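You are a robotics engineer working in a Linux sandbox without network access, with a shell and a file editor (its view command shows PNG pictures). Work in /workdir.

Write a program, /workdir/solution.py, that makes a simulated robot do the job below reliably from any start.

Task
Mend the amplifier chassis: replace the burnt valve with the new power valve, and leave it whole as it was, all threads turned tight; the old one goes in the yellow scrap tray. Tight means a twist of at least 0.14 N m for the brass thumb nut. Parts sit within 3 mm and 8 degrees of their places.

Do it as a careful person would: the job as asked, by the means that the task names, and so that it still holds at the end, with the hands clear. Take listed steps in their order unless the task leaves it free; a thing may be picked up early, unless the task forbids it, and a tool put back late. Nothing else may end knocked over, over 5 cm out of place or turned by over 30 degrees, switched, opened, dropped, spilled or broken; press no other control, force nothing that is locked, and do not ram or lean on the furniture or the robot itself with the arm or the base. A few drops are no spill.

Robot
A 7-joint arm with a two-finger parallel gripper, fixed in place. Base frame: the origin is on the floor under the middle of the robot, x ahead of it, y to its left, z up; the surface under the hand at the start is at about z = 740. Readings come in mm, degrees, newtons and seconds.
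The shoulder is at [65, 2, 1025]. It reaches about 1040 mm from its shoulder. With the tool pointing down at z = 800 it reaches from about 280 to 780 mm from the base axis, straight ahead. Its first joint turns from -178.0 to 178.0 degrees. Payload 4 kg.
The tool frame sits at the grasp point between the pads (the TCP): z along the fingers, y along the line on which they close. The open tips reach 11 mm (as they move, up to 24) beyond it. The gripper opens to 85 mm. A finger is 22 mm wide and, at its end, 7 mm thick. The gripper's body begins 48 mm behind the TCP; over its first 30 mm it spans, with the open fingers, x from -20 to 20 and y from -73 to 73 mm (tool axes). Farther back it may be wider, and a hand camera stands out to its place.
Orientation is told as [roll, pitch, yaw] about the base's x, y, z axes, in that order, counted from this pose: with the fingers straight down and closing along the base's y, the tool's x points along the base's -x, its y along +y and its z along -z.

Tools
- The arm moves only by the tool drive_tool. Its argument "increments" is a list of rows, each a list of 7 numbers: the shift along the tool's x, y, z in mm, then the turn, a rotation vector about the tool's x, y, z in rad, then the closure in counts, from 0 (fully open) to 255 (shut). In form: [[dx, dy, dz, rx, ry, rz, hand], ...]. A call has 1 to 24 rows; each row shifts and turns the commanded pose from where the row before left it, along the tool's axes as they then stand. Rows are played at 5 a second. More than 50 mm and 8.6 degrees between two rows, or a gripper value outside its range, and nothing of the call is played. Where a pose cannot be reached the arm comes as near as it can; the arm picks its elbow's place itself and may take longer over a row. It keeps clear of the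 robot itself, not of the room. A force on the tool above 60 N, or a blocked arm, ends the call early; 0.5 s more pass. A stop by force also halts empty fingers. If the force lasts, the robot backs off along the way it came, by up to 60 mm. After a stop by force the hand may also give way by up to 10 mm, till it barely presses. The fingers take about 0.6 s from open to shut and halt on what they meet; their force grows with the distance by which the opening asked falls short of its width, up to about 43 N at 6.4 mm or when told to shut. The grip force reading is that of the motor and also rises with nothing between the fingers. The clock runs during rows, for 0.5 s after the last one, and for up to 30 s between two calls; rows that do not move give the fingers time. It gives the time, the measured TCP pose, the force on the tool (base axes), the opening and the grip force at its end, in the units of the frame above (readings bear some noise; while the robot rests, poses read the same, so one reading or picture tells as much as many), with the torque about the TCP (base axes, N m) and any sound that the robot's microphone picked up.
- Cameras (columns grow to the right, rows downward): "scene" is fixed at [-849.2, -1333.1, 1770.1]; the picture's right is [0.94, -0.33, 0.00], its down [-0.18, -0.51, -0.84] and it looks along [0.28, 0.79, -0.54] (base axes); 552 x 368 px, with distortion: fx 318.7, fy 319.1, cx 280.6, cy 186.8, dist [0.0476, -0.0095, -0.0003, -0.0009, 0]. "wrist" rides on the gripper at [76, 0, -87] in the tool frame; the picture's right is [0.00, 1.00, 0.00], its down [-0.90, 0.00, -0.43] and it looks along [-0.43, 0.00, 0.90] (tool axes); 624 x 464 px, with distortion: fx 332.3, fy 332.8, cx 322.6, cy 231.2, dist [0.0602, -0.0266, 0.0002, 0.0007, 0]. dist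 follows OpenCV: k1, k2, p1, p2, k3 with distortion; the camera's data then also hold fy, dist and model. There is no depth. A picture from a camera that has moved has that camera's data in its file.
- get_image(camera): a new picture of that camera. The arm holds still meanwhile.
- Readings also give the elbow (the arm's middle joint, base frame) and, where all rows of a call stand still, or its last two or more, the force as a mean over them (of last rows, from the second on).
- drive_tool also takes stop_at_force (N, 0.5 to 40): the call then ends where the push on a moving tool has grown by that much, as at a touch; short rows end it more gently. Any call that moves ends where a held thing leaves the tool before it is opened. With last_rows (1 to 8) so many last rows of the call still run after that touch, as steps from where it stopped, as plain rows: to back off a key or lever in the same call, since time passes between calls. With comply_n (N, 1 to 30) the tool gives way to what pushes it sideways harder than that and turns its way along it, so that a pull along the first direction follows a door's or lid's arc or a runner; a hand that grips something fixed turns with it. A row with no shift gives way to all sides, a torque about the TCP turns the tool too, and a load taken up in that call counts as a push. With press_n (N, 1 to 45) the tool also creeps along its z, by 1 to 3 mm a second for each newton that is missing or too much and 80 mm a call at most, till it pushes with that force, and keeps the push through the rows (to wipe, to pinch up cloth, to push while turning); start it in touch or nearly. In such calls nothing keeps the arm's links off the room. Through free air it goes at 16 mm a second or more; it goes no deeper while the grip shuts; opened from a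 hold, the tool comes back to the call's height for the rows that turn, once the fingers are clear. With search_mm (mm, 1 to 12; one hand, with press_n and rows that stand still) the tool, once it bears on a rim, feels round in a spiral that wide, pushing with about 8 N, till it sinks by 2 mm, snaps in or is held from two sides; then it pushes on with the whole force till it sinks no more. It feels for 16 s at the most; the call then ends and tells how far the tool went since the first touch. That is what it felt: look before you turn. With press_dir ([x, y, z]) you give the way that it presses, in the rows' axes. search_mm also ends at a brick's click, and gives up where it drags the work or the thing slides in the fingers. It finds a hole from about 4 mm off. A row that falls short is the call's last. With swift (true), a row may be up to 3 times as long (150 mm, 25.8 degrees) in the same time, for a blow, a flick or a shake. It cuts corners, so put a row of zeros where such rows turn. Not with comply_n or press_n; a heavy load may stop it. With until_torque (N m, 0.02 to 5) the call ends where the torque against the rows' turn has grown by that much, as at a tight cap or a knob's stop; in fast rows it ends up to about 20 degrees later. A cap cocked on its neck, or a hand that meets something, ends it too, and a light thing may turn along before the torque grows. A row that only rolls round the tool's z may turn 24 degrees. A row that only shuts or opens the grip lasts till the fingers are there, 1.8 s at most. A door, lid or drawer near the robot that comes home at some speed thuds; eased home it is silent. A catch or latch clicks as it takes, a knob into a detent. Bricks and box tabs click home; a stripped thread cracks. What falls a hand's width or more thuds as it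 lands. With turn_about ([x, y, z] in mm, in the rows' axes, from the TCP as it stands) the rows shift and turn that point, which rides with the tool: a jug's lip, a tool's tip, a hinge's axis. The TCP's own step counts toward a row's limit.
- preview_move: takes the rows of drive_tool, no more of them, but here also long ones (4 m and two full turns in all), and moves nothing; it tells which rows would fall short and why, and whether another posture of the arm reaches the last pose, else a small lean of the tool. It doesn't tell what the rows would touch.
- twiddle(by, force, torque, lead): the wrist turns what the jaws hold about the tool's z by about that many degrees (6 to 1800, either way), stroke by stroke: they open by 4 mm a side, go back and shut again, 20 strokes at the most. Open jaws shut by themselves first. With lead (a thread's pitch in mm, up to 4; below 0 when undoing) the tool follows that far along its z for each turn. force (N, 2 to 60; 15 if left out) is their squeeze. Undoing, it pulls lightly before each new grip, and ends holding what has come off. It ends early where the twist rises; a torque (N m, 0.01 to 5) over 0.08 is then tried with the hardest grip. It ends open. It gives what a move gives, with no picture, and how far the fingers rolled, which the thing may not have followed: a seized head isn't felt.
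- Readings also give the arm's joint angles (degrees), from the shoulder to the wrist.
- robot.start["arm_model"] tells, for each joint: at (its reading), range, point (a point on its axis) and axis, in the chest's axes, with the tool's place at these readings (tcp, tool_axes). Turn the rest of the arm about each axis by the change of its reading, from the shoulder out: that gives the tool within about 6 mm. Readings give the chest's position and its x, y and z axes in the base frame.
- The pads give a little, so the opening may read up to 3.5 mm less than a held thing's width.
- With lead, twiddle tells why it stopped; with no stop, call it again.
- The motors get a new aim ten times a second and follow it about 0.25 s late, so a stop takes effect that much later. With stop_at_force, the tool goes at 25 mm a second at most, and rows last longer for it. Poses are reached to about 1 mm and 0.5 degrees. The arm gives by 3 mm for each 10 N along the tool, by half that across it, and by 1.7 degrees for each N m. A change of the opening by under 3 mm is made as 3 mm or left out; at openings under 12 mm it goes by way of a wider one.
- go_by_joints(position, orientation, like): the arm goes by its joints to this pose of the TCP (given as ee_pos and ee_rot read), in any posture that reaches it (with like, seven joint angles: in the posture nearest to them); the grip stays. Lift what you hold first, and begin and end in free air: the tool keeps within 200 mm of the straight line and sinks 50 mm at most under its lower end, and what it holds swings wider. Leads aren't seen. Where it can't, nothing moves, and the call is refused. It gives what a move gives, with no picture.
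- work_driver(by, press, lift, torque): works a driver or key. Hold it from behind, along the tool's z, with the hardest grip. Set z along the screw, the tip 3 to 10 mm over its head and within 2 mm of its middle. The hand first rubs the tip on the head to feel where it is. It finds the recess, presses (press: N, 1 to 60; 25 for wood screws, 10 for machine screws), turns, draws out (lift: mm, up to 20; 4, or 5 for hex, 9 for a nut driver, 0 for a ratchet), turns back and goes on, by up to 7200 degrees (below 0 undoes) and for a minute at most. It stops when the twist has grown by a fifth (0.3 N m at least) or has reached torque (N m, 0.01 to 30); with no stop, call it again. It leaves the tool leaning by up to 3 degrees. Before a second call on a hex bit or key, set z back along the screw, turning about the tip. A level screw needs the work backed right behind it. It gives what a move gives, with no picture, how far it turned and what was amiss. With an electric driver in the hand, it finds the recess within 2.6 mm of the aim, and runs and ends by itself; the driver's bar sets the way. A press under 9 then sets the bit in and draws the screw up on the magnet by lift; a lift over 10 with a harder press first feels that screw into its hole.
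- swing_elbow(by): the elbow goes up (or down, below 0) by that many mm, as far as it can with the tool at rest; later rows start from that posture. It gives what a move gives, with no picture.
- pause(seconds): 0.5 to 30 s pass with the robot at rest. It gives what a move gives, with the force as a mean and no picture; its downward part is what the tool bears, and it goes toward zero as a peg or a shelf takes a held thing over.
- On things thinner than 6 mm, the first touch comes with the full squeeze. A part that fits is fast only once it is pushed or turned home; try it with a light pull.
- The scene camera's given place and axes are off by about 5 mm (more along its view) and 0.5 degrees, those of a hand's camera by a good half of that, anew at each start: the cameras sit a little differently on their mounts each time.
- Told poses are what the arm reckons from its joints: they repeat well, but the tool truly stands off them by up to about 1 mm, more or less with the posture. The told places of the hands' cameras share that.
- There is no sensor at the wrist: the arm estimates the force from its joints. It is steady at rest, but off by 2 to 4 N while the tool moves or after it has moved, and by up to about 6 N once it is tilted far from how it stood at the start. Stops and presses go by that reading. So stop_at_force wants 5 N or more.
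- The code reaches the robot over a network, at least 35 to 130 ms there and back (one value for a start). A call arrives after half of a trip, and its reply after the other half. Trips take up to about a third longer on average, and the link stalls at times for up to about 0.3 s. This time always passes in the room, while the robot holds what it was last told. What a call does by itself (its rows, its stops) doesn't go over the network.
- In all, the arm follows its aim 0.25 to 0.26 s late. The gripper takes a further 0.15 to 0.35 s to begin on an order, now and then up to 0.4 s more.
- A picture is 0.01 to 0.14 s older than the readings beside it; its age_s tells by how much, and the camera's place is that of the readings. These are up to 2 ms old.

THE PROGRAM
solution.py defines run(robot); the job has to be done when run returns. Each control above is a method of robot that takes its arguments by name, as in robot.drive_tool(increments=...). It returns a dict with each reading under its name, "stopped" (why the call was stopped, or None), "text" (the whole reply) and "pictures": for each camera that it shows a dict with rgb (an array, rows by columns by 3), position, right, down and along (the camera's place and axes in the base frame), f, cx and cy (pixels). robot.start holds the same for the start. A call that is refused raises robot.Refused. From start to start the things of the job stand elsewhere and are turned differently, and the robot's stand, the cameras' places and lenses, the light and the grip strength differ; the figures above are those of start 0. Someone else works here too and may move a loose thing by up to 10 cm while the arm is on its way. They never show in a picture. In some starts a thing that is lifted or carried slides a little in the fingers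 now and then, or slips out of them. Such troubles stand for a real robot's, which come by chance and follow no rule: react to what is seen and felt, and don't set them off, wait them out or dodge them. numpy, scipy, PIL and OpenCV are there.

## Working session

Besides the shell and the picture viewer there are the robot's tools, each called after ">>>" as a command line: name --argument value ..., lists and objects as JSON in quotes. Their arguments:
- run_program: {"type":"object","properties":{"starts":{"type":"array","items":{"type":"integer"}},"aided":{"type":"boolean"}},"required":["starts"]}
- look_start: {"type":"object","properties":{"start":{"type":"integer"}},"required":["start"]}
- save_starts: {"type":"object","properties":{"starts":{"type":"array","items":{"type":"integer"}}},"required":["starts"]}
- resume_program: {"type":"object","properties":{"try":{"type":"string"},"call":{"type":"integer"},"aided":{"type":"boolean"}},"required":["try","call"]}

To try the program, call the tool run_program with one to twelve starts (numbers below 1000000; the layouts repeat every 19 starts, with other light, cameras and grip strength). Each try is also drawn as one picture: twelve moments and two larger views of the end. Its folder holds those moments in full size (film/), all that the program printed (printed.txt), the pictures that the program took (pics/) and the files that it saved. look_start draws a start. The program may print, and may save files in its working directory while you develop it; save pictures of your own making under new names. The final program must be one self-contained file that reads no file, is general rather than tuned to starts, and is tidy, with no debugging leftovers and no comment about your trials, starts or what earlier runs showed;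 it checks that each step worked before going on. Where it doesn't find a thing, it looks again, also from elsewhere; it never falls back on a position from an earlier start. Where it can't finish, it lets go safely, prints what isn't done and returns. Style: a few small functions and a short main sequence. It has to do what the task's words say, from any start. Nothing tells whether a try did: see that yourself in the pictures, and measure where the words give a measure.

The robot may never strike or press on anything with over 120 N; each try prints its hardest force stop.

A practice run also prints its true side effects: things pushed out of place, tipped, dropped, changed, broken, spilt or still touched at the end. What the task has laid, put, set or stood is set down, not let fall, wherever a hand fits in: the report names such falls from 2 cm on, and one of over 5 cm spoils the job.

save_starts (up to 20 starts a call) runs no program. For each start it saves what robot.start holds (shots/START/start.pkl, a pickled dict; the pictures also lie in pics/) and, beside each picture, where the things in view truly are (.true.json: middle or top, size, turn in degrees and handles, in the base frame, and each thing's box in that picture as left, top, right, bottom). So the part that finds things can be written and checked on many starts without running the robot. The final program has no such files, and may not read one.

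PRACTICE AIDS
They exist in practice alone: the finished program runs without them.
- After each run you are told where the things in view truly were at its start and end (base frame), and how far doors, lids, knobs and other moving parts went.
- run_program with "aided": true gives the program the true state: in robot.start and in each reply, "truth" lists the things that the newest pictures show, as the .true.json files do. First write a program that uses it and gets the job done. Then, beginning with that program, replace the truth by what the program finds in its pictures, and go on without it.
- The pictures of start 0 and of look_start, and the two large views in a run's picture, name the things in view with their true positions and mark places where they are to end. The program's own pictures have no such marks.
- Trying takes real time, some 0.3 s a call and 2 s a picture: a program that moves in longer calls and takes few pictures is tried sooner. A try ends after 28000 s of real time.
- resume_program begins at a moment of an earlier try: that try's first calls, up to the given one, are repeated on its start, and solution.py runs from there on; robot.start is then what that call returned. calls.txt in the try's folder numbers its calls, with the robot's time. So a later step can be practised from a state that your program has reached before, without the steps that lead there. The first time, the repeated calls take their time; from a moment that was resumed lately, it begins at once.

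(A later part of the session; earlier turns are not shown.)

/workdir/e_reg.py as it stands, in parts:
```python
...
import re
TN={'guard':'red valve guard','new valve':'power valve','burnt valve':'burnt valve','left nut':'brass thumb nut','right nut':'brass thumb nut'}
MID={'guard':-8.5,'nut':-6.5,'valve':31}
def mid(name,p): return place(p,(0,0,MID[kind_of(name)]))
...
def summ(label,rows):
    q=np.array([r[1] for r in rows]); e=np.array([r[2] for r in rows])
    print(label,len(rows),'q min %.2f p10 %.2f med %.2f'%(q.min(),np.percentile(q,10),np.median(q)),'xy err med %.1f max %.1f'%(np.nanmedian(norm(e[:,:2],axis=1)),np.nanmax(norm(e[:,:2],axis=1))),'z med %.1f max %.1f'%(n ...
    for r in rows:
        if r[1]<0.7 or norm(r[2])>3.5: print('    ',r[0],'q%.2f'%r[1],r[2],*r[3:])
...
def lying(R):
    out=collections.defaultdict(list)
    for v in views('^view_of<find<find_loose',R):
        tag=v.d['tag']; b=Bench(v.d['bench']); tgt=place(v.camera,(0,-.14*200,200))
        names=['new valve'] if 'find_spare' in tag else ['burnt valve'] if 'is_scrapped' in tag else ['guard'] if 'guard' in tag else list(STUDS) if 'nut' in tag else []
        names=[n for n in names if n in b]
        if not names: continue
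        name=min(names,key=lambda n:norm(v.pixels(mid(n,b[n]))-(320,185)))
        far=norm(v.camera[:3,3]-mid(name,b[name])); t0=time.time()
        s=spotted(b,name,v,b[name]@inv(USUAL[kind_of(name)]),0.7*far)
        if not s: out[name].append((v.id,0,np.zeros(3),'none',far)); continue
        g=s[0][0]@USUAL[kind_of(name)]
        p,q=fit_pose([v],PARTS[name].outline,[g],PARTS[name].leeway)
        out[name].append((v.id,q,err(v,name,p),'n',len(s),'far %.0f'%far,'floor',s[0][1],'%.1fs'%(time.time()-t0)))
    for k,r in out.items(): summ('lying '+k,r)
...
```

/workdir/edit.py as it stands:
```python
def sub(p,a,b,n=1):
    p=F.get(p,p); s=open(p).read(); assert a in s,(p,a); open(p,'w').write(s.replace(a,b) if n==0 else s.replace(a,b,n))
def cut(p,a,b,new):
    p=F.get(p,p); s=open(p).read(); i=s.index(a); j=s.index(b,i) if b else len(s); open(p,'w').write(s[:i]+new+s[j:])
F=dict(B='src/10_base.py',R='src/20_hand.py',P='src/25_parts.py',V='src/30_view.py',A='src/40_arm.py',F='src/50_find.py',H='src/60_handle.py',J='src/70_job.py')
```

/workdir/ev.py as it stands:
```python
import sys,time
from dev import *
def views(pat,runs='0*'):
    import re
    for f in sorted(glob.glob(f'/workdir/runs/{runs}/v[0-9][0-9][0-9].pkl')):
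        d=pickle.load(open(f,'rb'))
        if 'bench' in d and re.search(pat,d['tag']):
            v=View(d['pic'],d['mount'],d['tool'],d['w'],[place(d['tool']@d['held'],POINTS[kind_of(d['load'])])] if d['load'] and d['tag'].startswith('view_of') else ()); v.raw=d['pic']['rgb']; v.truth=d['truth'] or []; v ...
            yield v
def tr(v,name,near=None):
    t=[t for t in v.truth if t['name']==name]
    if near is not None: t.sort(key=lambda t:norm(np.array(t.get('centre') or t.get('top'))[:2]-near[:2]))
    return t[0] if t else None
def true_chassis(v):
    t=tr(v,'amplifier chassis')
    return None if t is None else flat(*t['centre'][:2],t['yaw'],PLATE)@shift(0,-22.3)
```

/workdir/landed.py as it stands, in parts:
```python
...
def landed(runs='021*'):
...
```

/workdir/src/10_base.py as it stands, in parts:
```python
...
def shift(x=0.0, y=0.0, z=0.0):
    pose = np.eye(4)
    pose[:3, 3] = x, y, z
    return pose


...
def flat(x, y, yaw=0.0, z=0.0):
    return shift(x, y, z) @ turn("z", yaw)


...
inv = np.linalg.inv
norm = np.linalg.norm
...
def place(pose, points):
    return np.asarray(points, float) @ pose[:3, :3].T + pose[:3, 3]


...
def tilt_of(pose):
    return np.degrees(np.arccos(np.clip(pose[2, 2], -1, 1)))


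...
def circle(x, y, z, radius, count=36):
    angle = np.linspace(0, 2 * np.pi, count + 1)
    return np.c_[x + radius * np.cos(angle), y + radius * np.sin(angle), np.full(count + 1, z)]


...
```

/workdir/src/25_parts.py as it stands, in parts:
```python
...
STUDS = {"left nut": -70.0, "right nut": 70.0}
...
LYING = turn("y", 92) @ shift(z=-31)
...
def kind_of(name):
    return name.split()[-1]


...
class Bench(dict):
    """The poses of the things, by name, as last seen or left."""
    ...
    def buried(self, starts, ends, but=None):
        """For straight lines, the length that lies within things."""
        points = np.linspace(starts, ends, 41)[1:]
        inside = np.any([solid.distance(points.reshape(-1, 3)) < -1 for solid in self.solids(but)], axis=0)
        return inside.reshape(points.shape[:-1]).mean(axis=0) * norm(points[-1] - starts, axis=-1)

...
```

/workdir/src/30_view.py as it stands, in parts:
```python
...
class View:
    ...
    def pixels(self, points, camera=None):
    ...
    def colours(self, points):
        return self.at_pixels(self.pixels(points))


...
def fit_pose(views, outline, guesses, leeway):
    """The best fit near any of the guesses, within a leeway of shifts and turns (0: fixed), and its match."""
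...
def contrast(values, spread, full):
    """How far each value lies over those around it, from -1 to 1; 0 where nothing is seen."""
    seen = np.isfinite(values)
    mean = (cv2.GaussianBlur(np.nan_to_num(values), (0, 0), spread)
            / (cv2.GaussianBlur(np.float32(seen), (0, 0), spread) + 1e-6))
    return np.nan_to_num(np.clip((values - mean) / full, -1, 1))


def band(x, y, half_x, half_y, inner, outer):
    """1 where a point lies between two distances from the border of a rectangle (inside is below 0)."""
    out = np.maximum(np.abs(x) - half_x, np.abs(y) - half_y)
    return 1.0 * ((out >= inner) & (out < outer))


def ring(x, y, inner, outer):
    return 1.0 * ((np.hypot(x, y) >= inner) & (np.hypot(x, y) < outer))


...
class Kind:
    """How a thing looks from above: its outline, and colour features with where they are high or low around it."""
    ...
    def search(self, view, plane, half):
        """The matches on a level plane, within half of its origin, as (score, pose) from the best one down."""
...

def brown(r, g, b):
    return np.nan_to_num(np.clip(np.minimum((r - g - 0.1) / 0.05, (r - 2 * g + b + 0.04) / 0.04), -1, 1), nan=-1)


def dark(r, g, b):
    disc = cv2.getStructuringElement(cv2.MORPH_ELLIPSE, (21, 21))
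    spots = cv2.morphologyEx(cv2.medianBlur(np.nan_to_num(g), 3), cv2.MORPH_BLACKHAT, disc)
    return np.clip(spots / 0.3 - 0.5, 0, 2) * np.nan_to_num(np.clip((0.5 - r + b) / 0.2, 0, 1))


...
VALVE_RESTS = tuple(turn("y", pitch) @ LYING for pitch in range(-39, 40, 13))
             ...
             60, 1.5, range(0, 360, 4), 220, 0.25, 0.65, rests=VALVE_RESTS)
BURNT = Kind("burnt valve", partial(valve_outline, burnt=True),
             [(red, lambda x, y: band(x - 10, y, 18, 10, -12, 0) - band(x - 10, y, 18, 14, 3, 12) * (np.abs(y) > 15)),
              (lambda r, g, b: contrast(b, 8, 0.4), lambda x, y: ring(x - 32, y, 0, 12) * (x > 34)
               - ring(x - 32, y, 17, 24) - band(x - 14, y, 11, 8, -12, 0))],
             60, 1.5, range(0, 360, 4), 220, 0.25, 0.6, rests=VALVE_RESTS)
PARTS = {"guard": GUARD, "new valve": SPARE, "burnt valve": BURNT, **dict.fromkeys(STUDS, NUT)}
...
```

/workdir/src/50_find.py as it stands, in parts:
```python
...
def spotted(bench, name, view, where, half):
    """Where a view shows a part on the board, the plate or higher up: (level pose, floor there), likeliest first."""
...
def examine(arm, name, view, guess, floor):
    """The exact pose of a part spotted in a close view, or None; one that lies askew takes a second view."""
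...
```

View /workdir/pics/a.png

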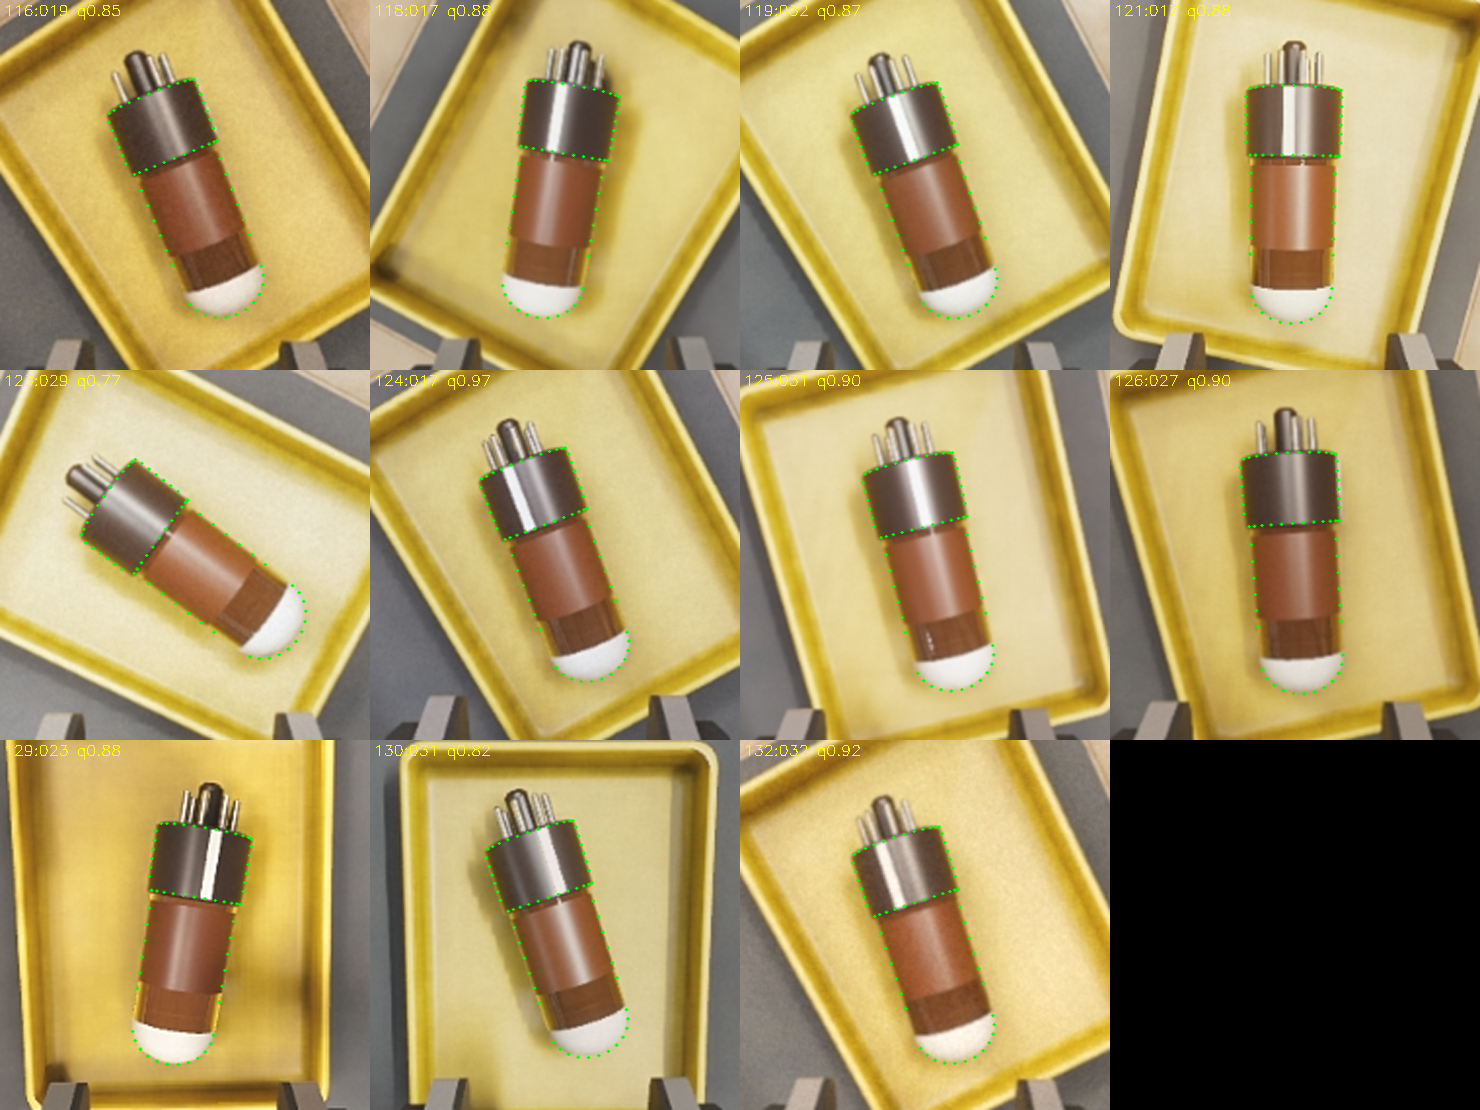

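```bash
cd /workdir && cat > t42.py <<'EOF'
from e_reg import *
import dataclasses
data=[]; seen={}
for v in views('^view_of','02*'):
    t=tr(v,'burnt valve')
    if t is None or not 75<t['tilt']<110 or t['centre'][2]<740: continue
    c=np.array(t['centre']); px=v.pixels(c); far=norm(c-v.camera[:3,3])
    if not (60<px[0]<560 and 60<px[1]<380) or far>420 or v.camera[2,2]>-.85 or np.isnan(v.colours([circle(*c,30,8)])).any(): continue
    if Bench(v.d['bench']).buried(c+(0,0,16),v.camera[:3,3],'burnt valve')>3: continue
    key=(v.id[:12],far<260); seen[key]=seen.get(key,0)+1
    if seen[key]<=1: data.append((v,c,t,far))
print(len(data))
body=lambda x,y:band(x-10,y,18,10,-12,0)
base=lambda x,y:band(x+21,y,8,11,-12,0)
dome=lambda x,y:ring(x-32,y,0,11)*(x>34)
side=lambda x,y:band(x-10,y,18,14,2,9)*(np.abs(y)>15)*(np.abs(x-10)<18)
V={'old':BURNT.cues,
 'a':[(red,lambda x,y:body(x,y)-side(x,y)),(lambda r,g,b:contrast(b,8,.4),lambda x,y:dome(x,y)-body(x,y))],
 'b':[(red,lambda x,y:body(x,y)-side(x,y)-dome(x,y)-base(x,y)),(lambda r,g,b:contrast(b,8,.4),lambda x,y:dome(x,y)-body(x,y))],
 'c':[(lambda r,g,b:contrast(r-g,12,.3),lambda x,y:body(x,y)-side(x,y)-dome(x,y)-base(x,y)),(lambda r,g,b:contrast(g+b,12,1.),lambda x,y:dome(x,y)-band(x-24,y,6,10,-12,0)-base(x,y))],
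 'd':[(lambda r,g,b:contrast(r-g,12,.3),lambda x,y:body(x,y)-side(x,y)-dome(x,y)-base(x,y)),(lambda r,g,b:contrast(b,12,.8),lambda x,y:dome(x,y)-body(x,y))],
}
for k in sys.argv[1:]:
    K=dataclasses.replace(BURNT,cues=V[k]); out=[]
    for v,c,t,far in data:
        ms=list(islice(K.search(v,flat(c[0]+7,c[1]-4,0,c[2]-(4 if 767<c[2]<771 else 0)),130),8))
        i=min(range(8),key=lambda i:norm(ms[i][1][:2,3]-c[:2])); s,p=ms[i]
        other=max(m[0] for m in ms if norm(m[1][:2,3]-c[:2])>25)
        p[2,3]=c[2]; q=fit_pose([v],K.outline,[p@LYING],K.leeway)[1]
        out.append((s,other,norm(p[:2,3]-c[:2]),q,far,c[2]))
    o=np.array(out); print(k,'score min %.2f med %.2f'%(o[:,0].min(),np.median(o[:,0])),'beaten',(o[:,1]>o[:,0]).sum(),'margin p10 %.2f med %.2f'%(np.percentile(o[:,0]-o[:,1],10),np.median(o[:,0]-o[:,1])),'err med %.1f max %.1f'%(np.median(o[:,2]),o[:,2].max()),'q<.7',(o[:,3]<.7).sum())
    print(o[(o[:,3]<.7)|(o[:,1]>o[:,0])])
EOF
(OMP_NUM_THREADS=1 python3 t42.py a b > o1.txt 2>&1 & OMP_NUM_THREADS=1 python3 t42.py c d > o2.txt 2>&1; wait); cat o1.txt o2.txt
```

```text
27
a score min 0.28 med 0.62 beaten 3 margin p10 -0.00 med 0.08 err med 4.5 max 7.3 q<.7 2
[[  0.5    0.57   7.02   0.9  212.87 769.  ]
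 [  0.56   0.6    5.59   0.82 217.95 769.  ]
 [  0.28   0.4    7.28   0.43 345.32 823.  ]
 [  0.49   0.43   1.12   0.65 225.01 762.  ]]
b score min 0.41 med 0.57 beaten 6 margin p10 -0.04 med 0.06 err med 3.6 max 7.6 q<.7 2
[[  0.56   0.61   4.03   0.87 215.39 769.  ]
 [  0.55   0.57   4.03   0.9  295.9  769.  ]
 [  0.52   0.52   2.24   0.87 345.3  769.  ]
 [  0.57   0.6    4.03   0.9  216.58 769.  ]
 [  0.55   0.59   4.12   0.88 212.87 769.  ]
 [  0.53   0.59   3.2    0.83 217.95 769.  ]
 [  0.41   0.4    6.8    0.37 416.02 762.  ]
 [  0.52   0.43   2.24   0.62 225.01 762.  ]]
27
c score min 0.30 med 0.39 beaten 6 margin p10 -0.02 med 0.02 err med 3.5 max 7.4 q<.7 2
[[  0.39   0.45   4.47   0.87 215.39 769.  ]
 [  0.39   0.41   4.47   0.92 295.9  769.  ]
 [  0.39   0.39   2.83   0.9  216.58 769.  ]
 [  0.37   0.4    4.12   0.88 212.87 769.  ]
 [  0.35   0.43   3.54   0.85 217.95 769.  ]
 [  0.3    0.27   1.41   0.68 416.02 762.  ]
 [  0.31   0.29   1.12   0.65 225.01 762.  ]
 [  0.41   0.41   4.12   0.85 220.27 821.  ]]
d score min 0.30 med 0.39 beaten 9 margin p10 -0.06 med 0.05 err med 3.5 max 7.4 q<.7 2
[[  0.41   0.43   4.3    0.83 217.4  769.  ]
 [  0.39   0.47   4.47   0.87 215.39 769.  ]
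 [  0.39   0.41   4.47   0.92 295.9  769.  ]
 [  0.39   0.45   2.83   0.9  216.58 769.  ]
 [  0.41   0.43   3.54   0.87 212.51 769.  ]
 [  0.37   0.44   4.12   0.88 212.87 769.  ]
 [  0.35   0.44   3.54   0.85 217.95 769.  ]
 [  0.43   0.45   5.52   0.93 218.23 769.  ]
 [  0.3    0.26   1.41   0.68 416.02 762.  ]
 [  0.31   0.28   1.12   0.65 225.01 762.  ]
 [  0.41   0.42   4.12   0.85 220.27 821.  ]]
```

```bash
cd /workdir && cat > t43.py <<'EOF'
exec(open('t42.py').read().split('V={')[0])
K=dataclasses.replace(BURNT,cues=[(red,lambda x,y:body(x,y)-side(x,y)),(lambda r,g,b:contrast(b,8,.4),lambda x,y:dome(x,y)-body(x,y))])
for v,c,t,far in data:
    s,p=next(K.search(v,flat(c[0],c[1],0,c[2]),6)); p,q=fit_pose([v],K.outline,[p@LYING],K.leeway); p=p@inv(LYING)
    def col(x0,x1,y0=-8,y1=8,z=10):
        x,y=np.meshgrid(np.linspace(x0,x1,8),np.linspace(y0,y1,8)); a=np.log(v.colours(place(p,np.dstack([x,y,0*x+z])))+8); r,g,b=np.nanmedian(a,axis=(0,1)); return '%.2f %.2f %.2f'%(r-g,g-b,g)
    print(v.id[9:],'q%.2f'%q,'body',col(-6,16),'| neck',col(21,28),'| dome',col(35,39,-5,5,7),'| base',col(-28,-13),'| side',col(-5,25,18,22,-5))
EOF
python3 t43.py
```

```text
27
116:019 q0.85 body 0.47 0.32 4.57 | neck 0.46 0.46 4.26 | dome 0.04 0.06 5.45 | base 0.17 0.12 4.56 | side 0.14 0.52 5.29
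116:020 q0.88 body 0.44 0.32 4.65 | neck 0.46 0.45 4.33 | dome 0.04 0.06 5.50 | base 0.15 0.12 4.63 | side 0.14 0.51 5.34
118:017 q0.88 body 0.42 0.30 4.64 | neck 0.42 0.49 4.49 | dome 0.01 0.01 5.49 | base 0.13 0.08 4.50 | side 0.15 0.78 5.16
118:018 q0.93 body 0.37 0.27 4.85 | neck 0.41 0.46 4.65 | dome 0.00 0.00 5.57 | base 0.11 0.05 4.78 | side 0.09 0.57 5.43
119:032 q0.87 body 0.38 0.29 4.73 | neck 0.40 0.46 4.41 | dome 0.00 0.02 5.49 | base 0.10 0.06 4.74 | side 0.07 0.36 5.38
121:017 q0.87 body 0.38 0.35 4.85 | neck 0.46 0.60 4.52 | dome 0.01 0.05 5.48 | base 0.11 0.11 5.01 | side 0.05 0.18 5.42
121:018 q0.90 body 0.36 0.36 4.86 | neck 0.44 0.59 4.54 | dome 0.01 0.05 5.48 | base 0.11 0.10 5.03 | side 0.05 0.19 5.41
123:029 q0.75 body 0.34 0.31 4.88 | neck 0.42 0.52 4.56 | dome -0.01 0.00 5.51 | base 0.12 0.08 4.87 | side 0.04 0.18 5.43
123:030 q0.87 body 0.32 0.29 4.91 | neck 0.42 0.51 4.57 | dome -0.00 0.00 5.51 | base 0.13 0.08 4.87 | side 0.04 0.19 5.43
124:017 q0.97 body 0.39 0.24 4.67 | neck 0.39 0.40 4.39 | dome 0.00 -0.01 5.46 | base 0.06 -0.01 4.98 | side 0.08 0.37 5.32
125:031 q0.90 body 0.39 0.28 4.78 | neck 0.43 0.45 4.50 | dome 0.01 0.01 5.51 | base 0.13 0.06 4.81 | side 0.06 0.23 5.41
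125:032 q0.97 body 0.36 0.26 4.84 | neck 0.44 0.44 4.52 | dome 0.01 0.01 5.53 | base 0.13 0.06 4.86 | side 0.07 0.23 5.43
126:027 q0.87 body 0.44 0.32 4.60 | neck 0.45 0.48 4.29 | dome 0.03 0.03 5.42 | base 0.16 0.10 4.58 | side 0.12 0.45 5.27
126:028 q0.90 body 0.42 0.31 4.66 | neck 0.46 0.47 4.35 | dome 0.03 0.04 5.46 | base 0.16 0.10 4.64 | side 0.12 0.44 5.31
129:023 q0.90 body 0.42 0.26 4.62 | neck 0.48 0.52 4.52 | dome 0.02 0.04 5.53 | base 0.14 0.09 4.56 | side 0.21 0.90 5.08
130:031 q0.83 body 0.36 0.25 4.72 | neck 0.42 0.48 4.39 | dome 0.02 0.03 5.44 | base 0.08 0.04 4.71 | side 0.07 0.28 5.34
132:032 q0.90 body 0.43 0.35 4.75 | neck 0.46 0.50 4.45 | dome 0.04 0.06 5.52 | base 0.10 0.06 5.09 | side 0.11 0.39 5.37
134:031 q0.85 body 0.34 0.23 4.51 | neck 0.43 0.45 4.17 | dome 0.05 0.04 5.32 | base 0.13 0.10 4.45 | side 0.09 0.22 4.71
134:032 q0.92 body 0.40 0.25 4.48 | neck 0.42 0.42 4.27 | dome 0.04 0.04 5.39 | base 0.17 0.13 4.26 | side 0.08 0.21 4.86
136:026 q0.77 body 0.44 0.33 4.61 | neck 0.46 0.49 4.42 | dome 0.02 0.05 5.51 | base 0.19 0.16 4.63 | side 0.11 0.22 5.24
136:027 q0.80 body 0.49 0.33 4.57 | neck 0.47 0.51 4.47 | dome 0.00 0.05 5.56 | base 0.19 0.13 4.49 | side 0.09 0.21 5.34
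137:038 q0.50 body 0.45 0.32 4.34 | neck 0.40 0.46 4.34 | dome 0.01 0.04 5.51 | base 0.13 0.12 4.02 | side -0.01 0.05 4.21
137:042 q0.92 body 0.39 0.26 4.65 | neck 0.39 0.46 4.38 | dome 0.01 0.03 5.55 | base 0.13 0.09 4.55 | side 0.03 0.07 4.26
138:030 q0.72 body 0.44 0.29 4.10 | neck 0.23 0.18 4.17 | dome 0.11 0.15 4.75 | base 0.14 0.07 3.92 | side 0.19 0.27 4.36
138:031 q0.63 body 0.39 0.22 4.03 | neck 0.35 0.26 4.01 | dome 0.02 0.04 5.13 | base 0.11 0.07 3.95 | side 0.15 0.11 4.14
144:039 q0.91 body 0.32 0.19 4.55 | neck 0.36 0.37 4.17 | dome 0.02 0.00 5.35 | base 0.08 0.03 4.49 | side 0.01 0.07 5.04
144:040 q0.87 body 0.34 0.21 4.34 | neck 0.38 0.37 4.16 | dome 0.01 0.02 5.31 | base 0.10 0.05 4.24 | side 0.02 0.06 5.24
```

```bash
cd /workdir && python3 - <<'EOF'
s=open('t42.py').read()
s=s.replace("V={","""rust=lambda r,g,b:np.nan_to_num(np.clip((0.2-np.abs(r-g-0.44))/0.08,-1,1),nan=-1)
white=lambda r,g,b:np.nan_to_num(np.clip((b-4.85)/0.3,-1,1),nan=-1)
V={'e':[(rust,lambda x,y:body(x,y)-side(x,y)-dome(x,y)-base(x,y)),(white,lambda x,y:dome(x,y)-body(x,y))],
'f':[(rust,lambda x,y:band(x-11,y,20,12,-12,0)-band(x-11,y,20,13,2,10)),(white,lambda x,y:dome(x,y)-body(x,y))],
""")
open('t42.py','w').write(s)
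EOF
(OMP_NUM_THREADS=1 python3 t42.py e > o1.txt 2>&1 & OMP_NUM_THREADS=1 python3 t42.py f > o2.txt 2>&1; wait); cat o1.txt o2.txt
```

```text
27
e score min 0.68 med 0.77 beaten 0 margin p10 0.14 med 0.24 err med 3.6 max 7.4 q<.7 2
[[  0.75   0.51   2.06   0.67 416.02 762.  ]
 [  0.78   0.56   2.06   0.62 225.01 762.  ]]
27
f score min 0.65 med 0.79 beaten 0 margin p10 0.22 med 0.31 err med 2.1 max 4.1 q<.7 2
[[  0.74   0.42   2.06   0.67 416.02 762.  ]
 [  0.76   0.52   1.41   0.58 225.01 762.  ]]
```

```bash
cd /workdir && python3 - <<'EOF'
from edit import *
cut('V','BURNT = Kind','PARTS =','''BURNT = Kind("burnt valve", partial(valve_outline, burnt=True),
             [(rusty, lambda x, y: band(x - 11, y, 20, 12, -12, 0) - band(x - 11, y, 20, 13, 2, 10)),
              (white, lambda x, y: ring(x - 32, y, 0, 11) * (x > 34) - band(x - 10, y, 18, 10, -12, 0))],
             60, 1.5, range(0, 360, 4), 220, 0.45, 0.6, rests=VALVE_RESTS)
''')
cut('V','def brown(','def dark(','''def holds(margin):
    """1 where a test of colour is passed by a margin of 1, and -1 where it is failed so or nothing is seen."""
    return np.nan_to_num(np.clip(margin, -1, 1), nan=-1)


def brown(r, g, b):
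    return holds(np.minimum((r - g - 0.1) / 0.05, (r - 2 * g + b + 0.04) / 0.04))


def rusty(r, g, b):
    return holds((0.2 - np.abs(r - g - 0.44)) / 0.08)


def white(r, g, b):
    return holds((b - 4.85) / 0.3)


''')
EOF
cat > e_land.py <<'EOF'
from e_reg import *
from landed import landed
class A:
    def __init__(s,b,v): s.bench=b; s.v=v; s.two=False
    def view_of(s,*a): s.two=True; return s.v
_fp=fit_pose; Q=[]
import dev
def fp(*a):
    r=_fp(*a); Q.append(round(r[1],2)); return r
dev.fit_pose=fp
for name,c,tilt,yaw,vs in landed():
    if not re.search(sys.argv[1],name) or c[2]<700: continue
    b=Bench(vs[0].d['bench']); b[name]=shift(*c); t0=time.time()
    if 'nut' in name:   # the other nut, where it truly is
        o=[n for n in STUDS if n!=name][0]
    v=vs[0]; far=norm(v.camera[:3,3]-c); ray=v.camera[:3,2]; where=shift(*(v.camera[:3,3]+ray*(760-v.camera[2,3])/ray[2]))
    s=spotted(b,name,v,where,0.7*max(far,380))
    d=[norm(v.pixels(p[:3,3])-v.pixels(c))*far/332 for p,f in s]
    rank=next((i for i,x in enumerate(d) if x<{'nut':10,'guard':35,'valve':15}[kind_of(name)]),None)
    out=f'{vs[0].id} {name[:5]} z{c[2]:.0f} t{tilt:.0f} far{far:.0f} rank {rank}/{len(s)}'+('' if rank is None else ' dz%.0f'%(s[rank][0][2,3]-c[2]))
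    if len(vs)==3:
        s=spotted(b,name,vs[1],shift(*c)@shift(5,5),PARTS[name].distance/5)
        if not s: out+=' | close: none'
        else:
            Q.clear(); a=A(b,vs[2]); p=examine(a,name,vs[1],*s[0])
            out+=f' | floor {s[0][1]:.0f} q{Q} '+('None' if p is None else 't%.0f err %s'%(tilt_of(p),(mid(name,p)-c).round(1)))
    print(out,'%.0fs'%(time.time()-t0),flush=True)
EOF
(OMP_NUM_THREADS=1 python3 e_land.py nut > o1.txt 2>&1 & OMP_NUM_THREADS=1 python3 e_land.py 'guard|valve' > o2.txt 2>&1; wait); cat o1.txt o2.txt
```

```text
126:16 left  z900 t0 far262 rank 0/19 dz6 | floor 893 q[np.float64(0.94)] t0 err [ 0.8  0.2 -0.5] 1s
126:21 right z756 t0 far403 rank 0/21 dz7 | floor 750 q[np.float64(0.96)] t0 err [0.  0.6 0.5] 1s
126:26 right z760 t90 far412 rank 7/20 dz3 | floor 805 q[np.float64(0.36), np.float64(0.62)] t94 err [ 28.8 -31.9  16.9] 8s
133:12 left  z812 t0 far351 rank 0/22 dz6 | floor 805 q[np.float64(0.94)] t0 err [ 0.2  1.3 -0.5] 1s
133:17 right z756 t0 far407 rank 0/19 dz7 | floor 750 q[np.float64(0.96)] t0 err [0.7 0.9 0.5] 1s
134:14 left  z750 t90 far481 rank 10/14 dz3 | close: none 1s
134:19 right z900 t0 far269 rank 0/22 dz6 | floor 893 q[np.float64(0.94)] t0 err [ 1.5 -0.2 -0.5] 1s
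135:12 left  z868 t0 far298 rank 17/19 dz8 | floor 805 q[np.float64(0.32), np.float64(0.48)] None 10s
136:16 right z756 t0 far403 rank 0/16 dz7 | floor 750 q[np.float64(0.96)] t0 err [-0.7 -0.   0.5] 0s
137:12 left  z756 t0 far410 rank 0/18 dz7 | floor 750 q[np.float64(0.96)] t0 err [-1.3 -0.2  0.5] 1s
137:17 left  z756 t0 far412 rank 0/19 dz7 | floor 750 q[np.float64(0.96)] t0 err [-1.1 -0.4  0.5] 0s
137:23 right z756 t0 far409 rank 0/20 dz7 | floor 750 q[np.float64(0.94)] t0 err [-1.1 -0.7  0.5] 1s
137:28 right z812 t0 far352 rank 2/25 dz6 | floor 805 q[np.float64(1.0)] t0 err [-1.2 -0.3 -0.5] 0s
138:16 left  z756 t0 far413 rank 0/15 dz7 | floor 750 q[np.float64(0.94)] t0 err [-1.4  0.6  0.5] 0s
138:22 right z903 t37 far271 rank 0/16 dz3 | floor 893 q[np.float64(0.72), np.float64(0.9)] t34 err [-1.5  1.2 -1. ] 2s
139:14 left  z812 t180 far351 rank 2/22 dz90 | floor 893 q[np.float64(0.2), np.float64(0.4)] None 8s
139:19 right z759 t47 far408 rank 9/15 dz4 | floor 750 q[np.float64(0.77), np.float64(0.96)] t48 err [ 0.1 -0.9  0.6] 1s
141:16 right z756 t0 far402 rank 0/18 dz7 | floor 750 q[np.float64(1.0)] t0 err [ 1.7 -0.2  0.5] 1s
141:21 right z816 t90 far347 rank None/18 | floor 893 q[np.float64(0.26), np.float64(0.44)] None 7s
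142:14 left  z815 t47 far349 rank None/20 | floor 893 q[np.float64(0.34), np.float64(0.43)] None 8s
142:19 right z749 t47 far518 rank 2/24 dz14 | floor 750 q[np.float64(0.58), np.float64(0.92)] t48 err [0.1 0.3 0.6] 2s
144:14 left  z756 t0 far407 rank 0/19 dz7 | floor 750 q[np.float64(0.98)] t0 err [ 0.4 -3.1  0.5] 0s
144:23 right z756 t0 far408 rank 0/19 dz7 | floor 750 q[np.float64(1.0)] t0 err [-0.8 -2.7  0.5] 1s
144:28 right z906 t0 far258 rank 0/20 dz0 | floor 893 q[np.float64(0.98)] t0 err [ 0.8 -2.9 -6.5] 0s
146:14 left  z900 t0 far265 rank 0/14 dz6 | floor 893 q[np.float64(0.21), np.float64(0.42)] None 9s
146:19 right z760 t90 far406 rank 16/17 dz3 | floor 750 q[np.float64(0.4), np.float64(0.97)] t90 err [0.6 0.4 0.8] 1s
126:30 guard z759 t180 far408 rank 0/13 dz8 | floor 750 q[np.float64(0.53), np.float64(0.92)] t179 err [ 1.6 -0.   0.1] 7s
133:22 guard z759 t0 far408 rank 0/16 dz8 | floor 750 q[np.float64(1.0)] t0 err [ 0.1  1.5 -0.5] 3s
133:33 new v z765 t92 far411 rank 0/22 dz0 | floor 750 q[np.float64(0.92)] t92 err [0.4 1.5 0.1] 11s
134:23 guard z759 t0 far413 rank 0/13 dz8 | floor 750 q[np.float64(0.96)] t0 err [ 1.3  0.1 -0.5] 3s
134:31 burnt z821 t92 far355 rank 0/6 dz-1 | floor 805 q[np.float64(0.9)] t92 err [ 2.5 -0.1 -0.9] 10s
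135:20 guard z885 t0 far284 rank 0/10 dz25 | floor 893 q[np.float64(0.95)] t0 err [ 0.7  0.7 -0.5] 3s
136:22 guard z759 t180 far411 rank 0/13 dz8 | floor 750 q[np.float64(0.52), np.float64(0.88)] t178 err [-0.8 -1.   0.9] 4s
136:26 burnt z823 t95 far345 rank 0/7 dz-3 | floor 805 q[np.float64(0.83)] t92 err [-1.6 -0.5 -2.9] 10s
136:39 new v z812 t0 far351 rank None/17 | floor 750 q[np.float64(0.26), np.float64(0.37)] None 12s
137:32 guard z759 t0 far409 rank 0/11 dz8 | floor 750 q[np.float64(1.0)] t0 err [-1.6 -0.5 -0.5] 3s
137:37 burnt z765 t92 far415 rank 0/5 dz0 | floor 750 q[np.float64(0.87)] t92 err [-1.4  0.6  0.1] 11s
137:42 new v z854 t16 far314 rank None/11 | floor 893 q[np.float64(0.39), np.float64(0.41)] None 11s
138:26 guard z759 t180 far418 rank 0/14 dz8 | floor 750 q[np.float64(0.54), np.float64(0.88)] t178 err [-1.6  2.1  0.4] 4s
138:30 burnt z762 t105 far416 rank 0/3 dz3 | floor 750 q[np.float64(0.62), np.float64(0.88)] t105 err [-0.6  1.5  0. ] 10s
139:23 guard z759 t0 far405 rank 0/14 dz8 | floor 750 q[np.float64(1.0)] t0 err [-0.4 -0.9 -0.5] 3s
139:43 new v z777 t114 far391 rank 2/22 dz-12 | floor 750 q[np.float64(0.5), np.float64(0.85)] t115 err [-0.7 -1.5 -0.5] 11s
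141:25 guard z816 t85 far346 rank 0/10 dz-49 | floor 750 q[np.float64(0.26), np.float64(0.6)] None 23s
141:29 burnt z784 t128 far383 rank 0/8 dz-19 | floor 750 q[np.float64(0.58), np.float64(0.88)] t129 err [ 2.2 -1.  -1.8] 10s
142:23 guard z885 t0 far281 rank 0/10 dz25 | floor 893 q[np.float64(0.95)] t0 err [ 0.9  0.  -0.5] 3s
144:32 guard z759 t0 far408 rank 0/10 dz8 | floor 750 q[np.float64(0.91)] t0 err [-0.1 -1.7 -0.5] 3s
144:39 burnt z821 t95 far360 rank 0/14 dz-1 | floor 805 q[np.float64(0.8), np.float64(0.82)] t92 err [ 0.6 -2.6 -1. ] 10s
146:23 guard z885 t0 far285 rank 0/11 dz25 | floor 893 q[np.float64(0.94)] t0 err [ 1.   0.6 -0.5] 3s
```

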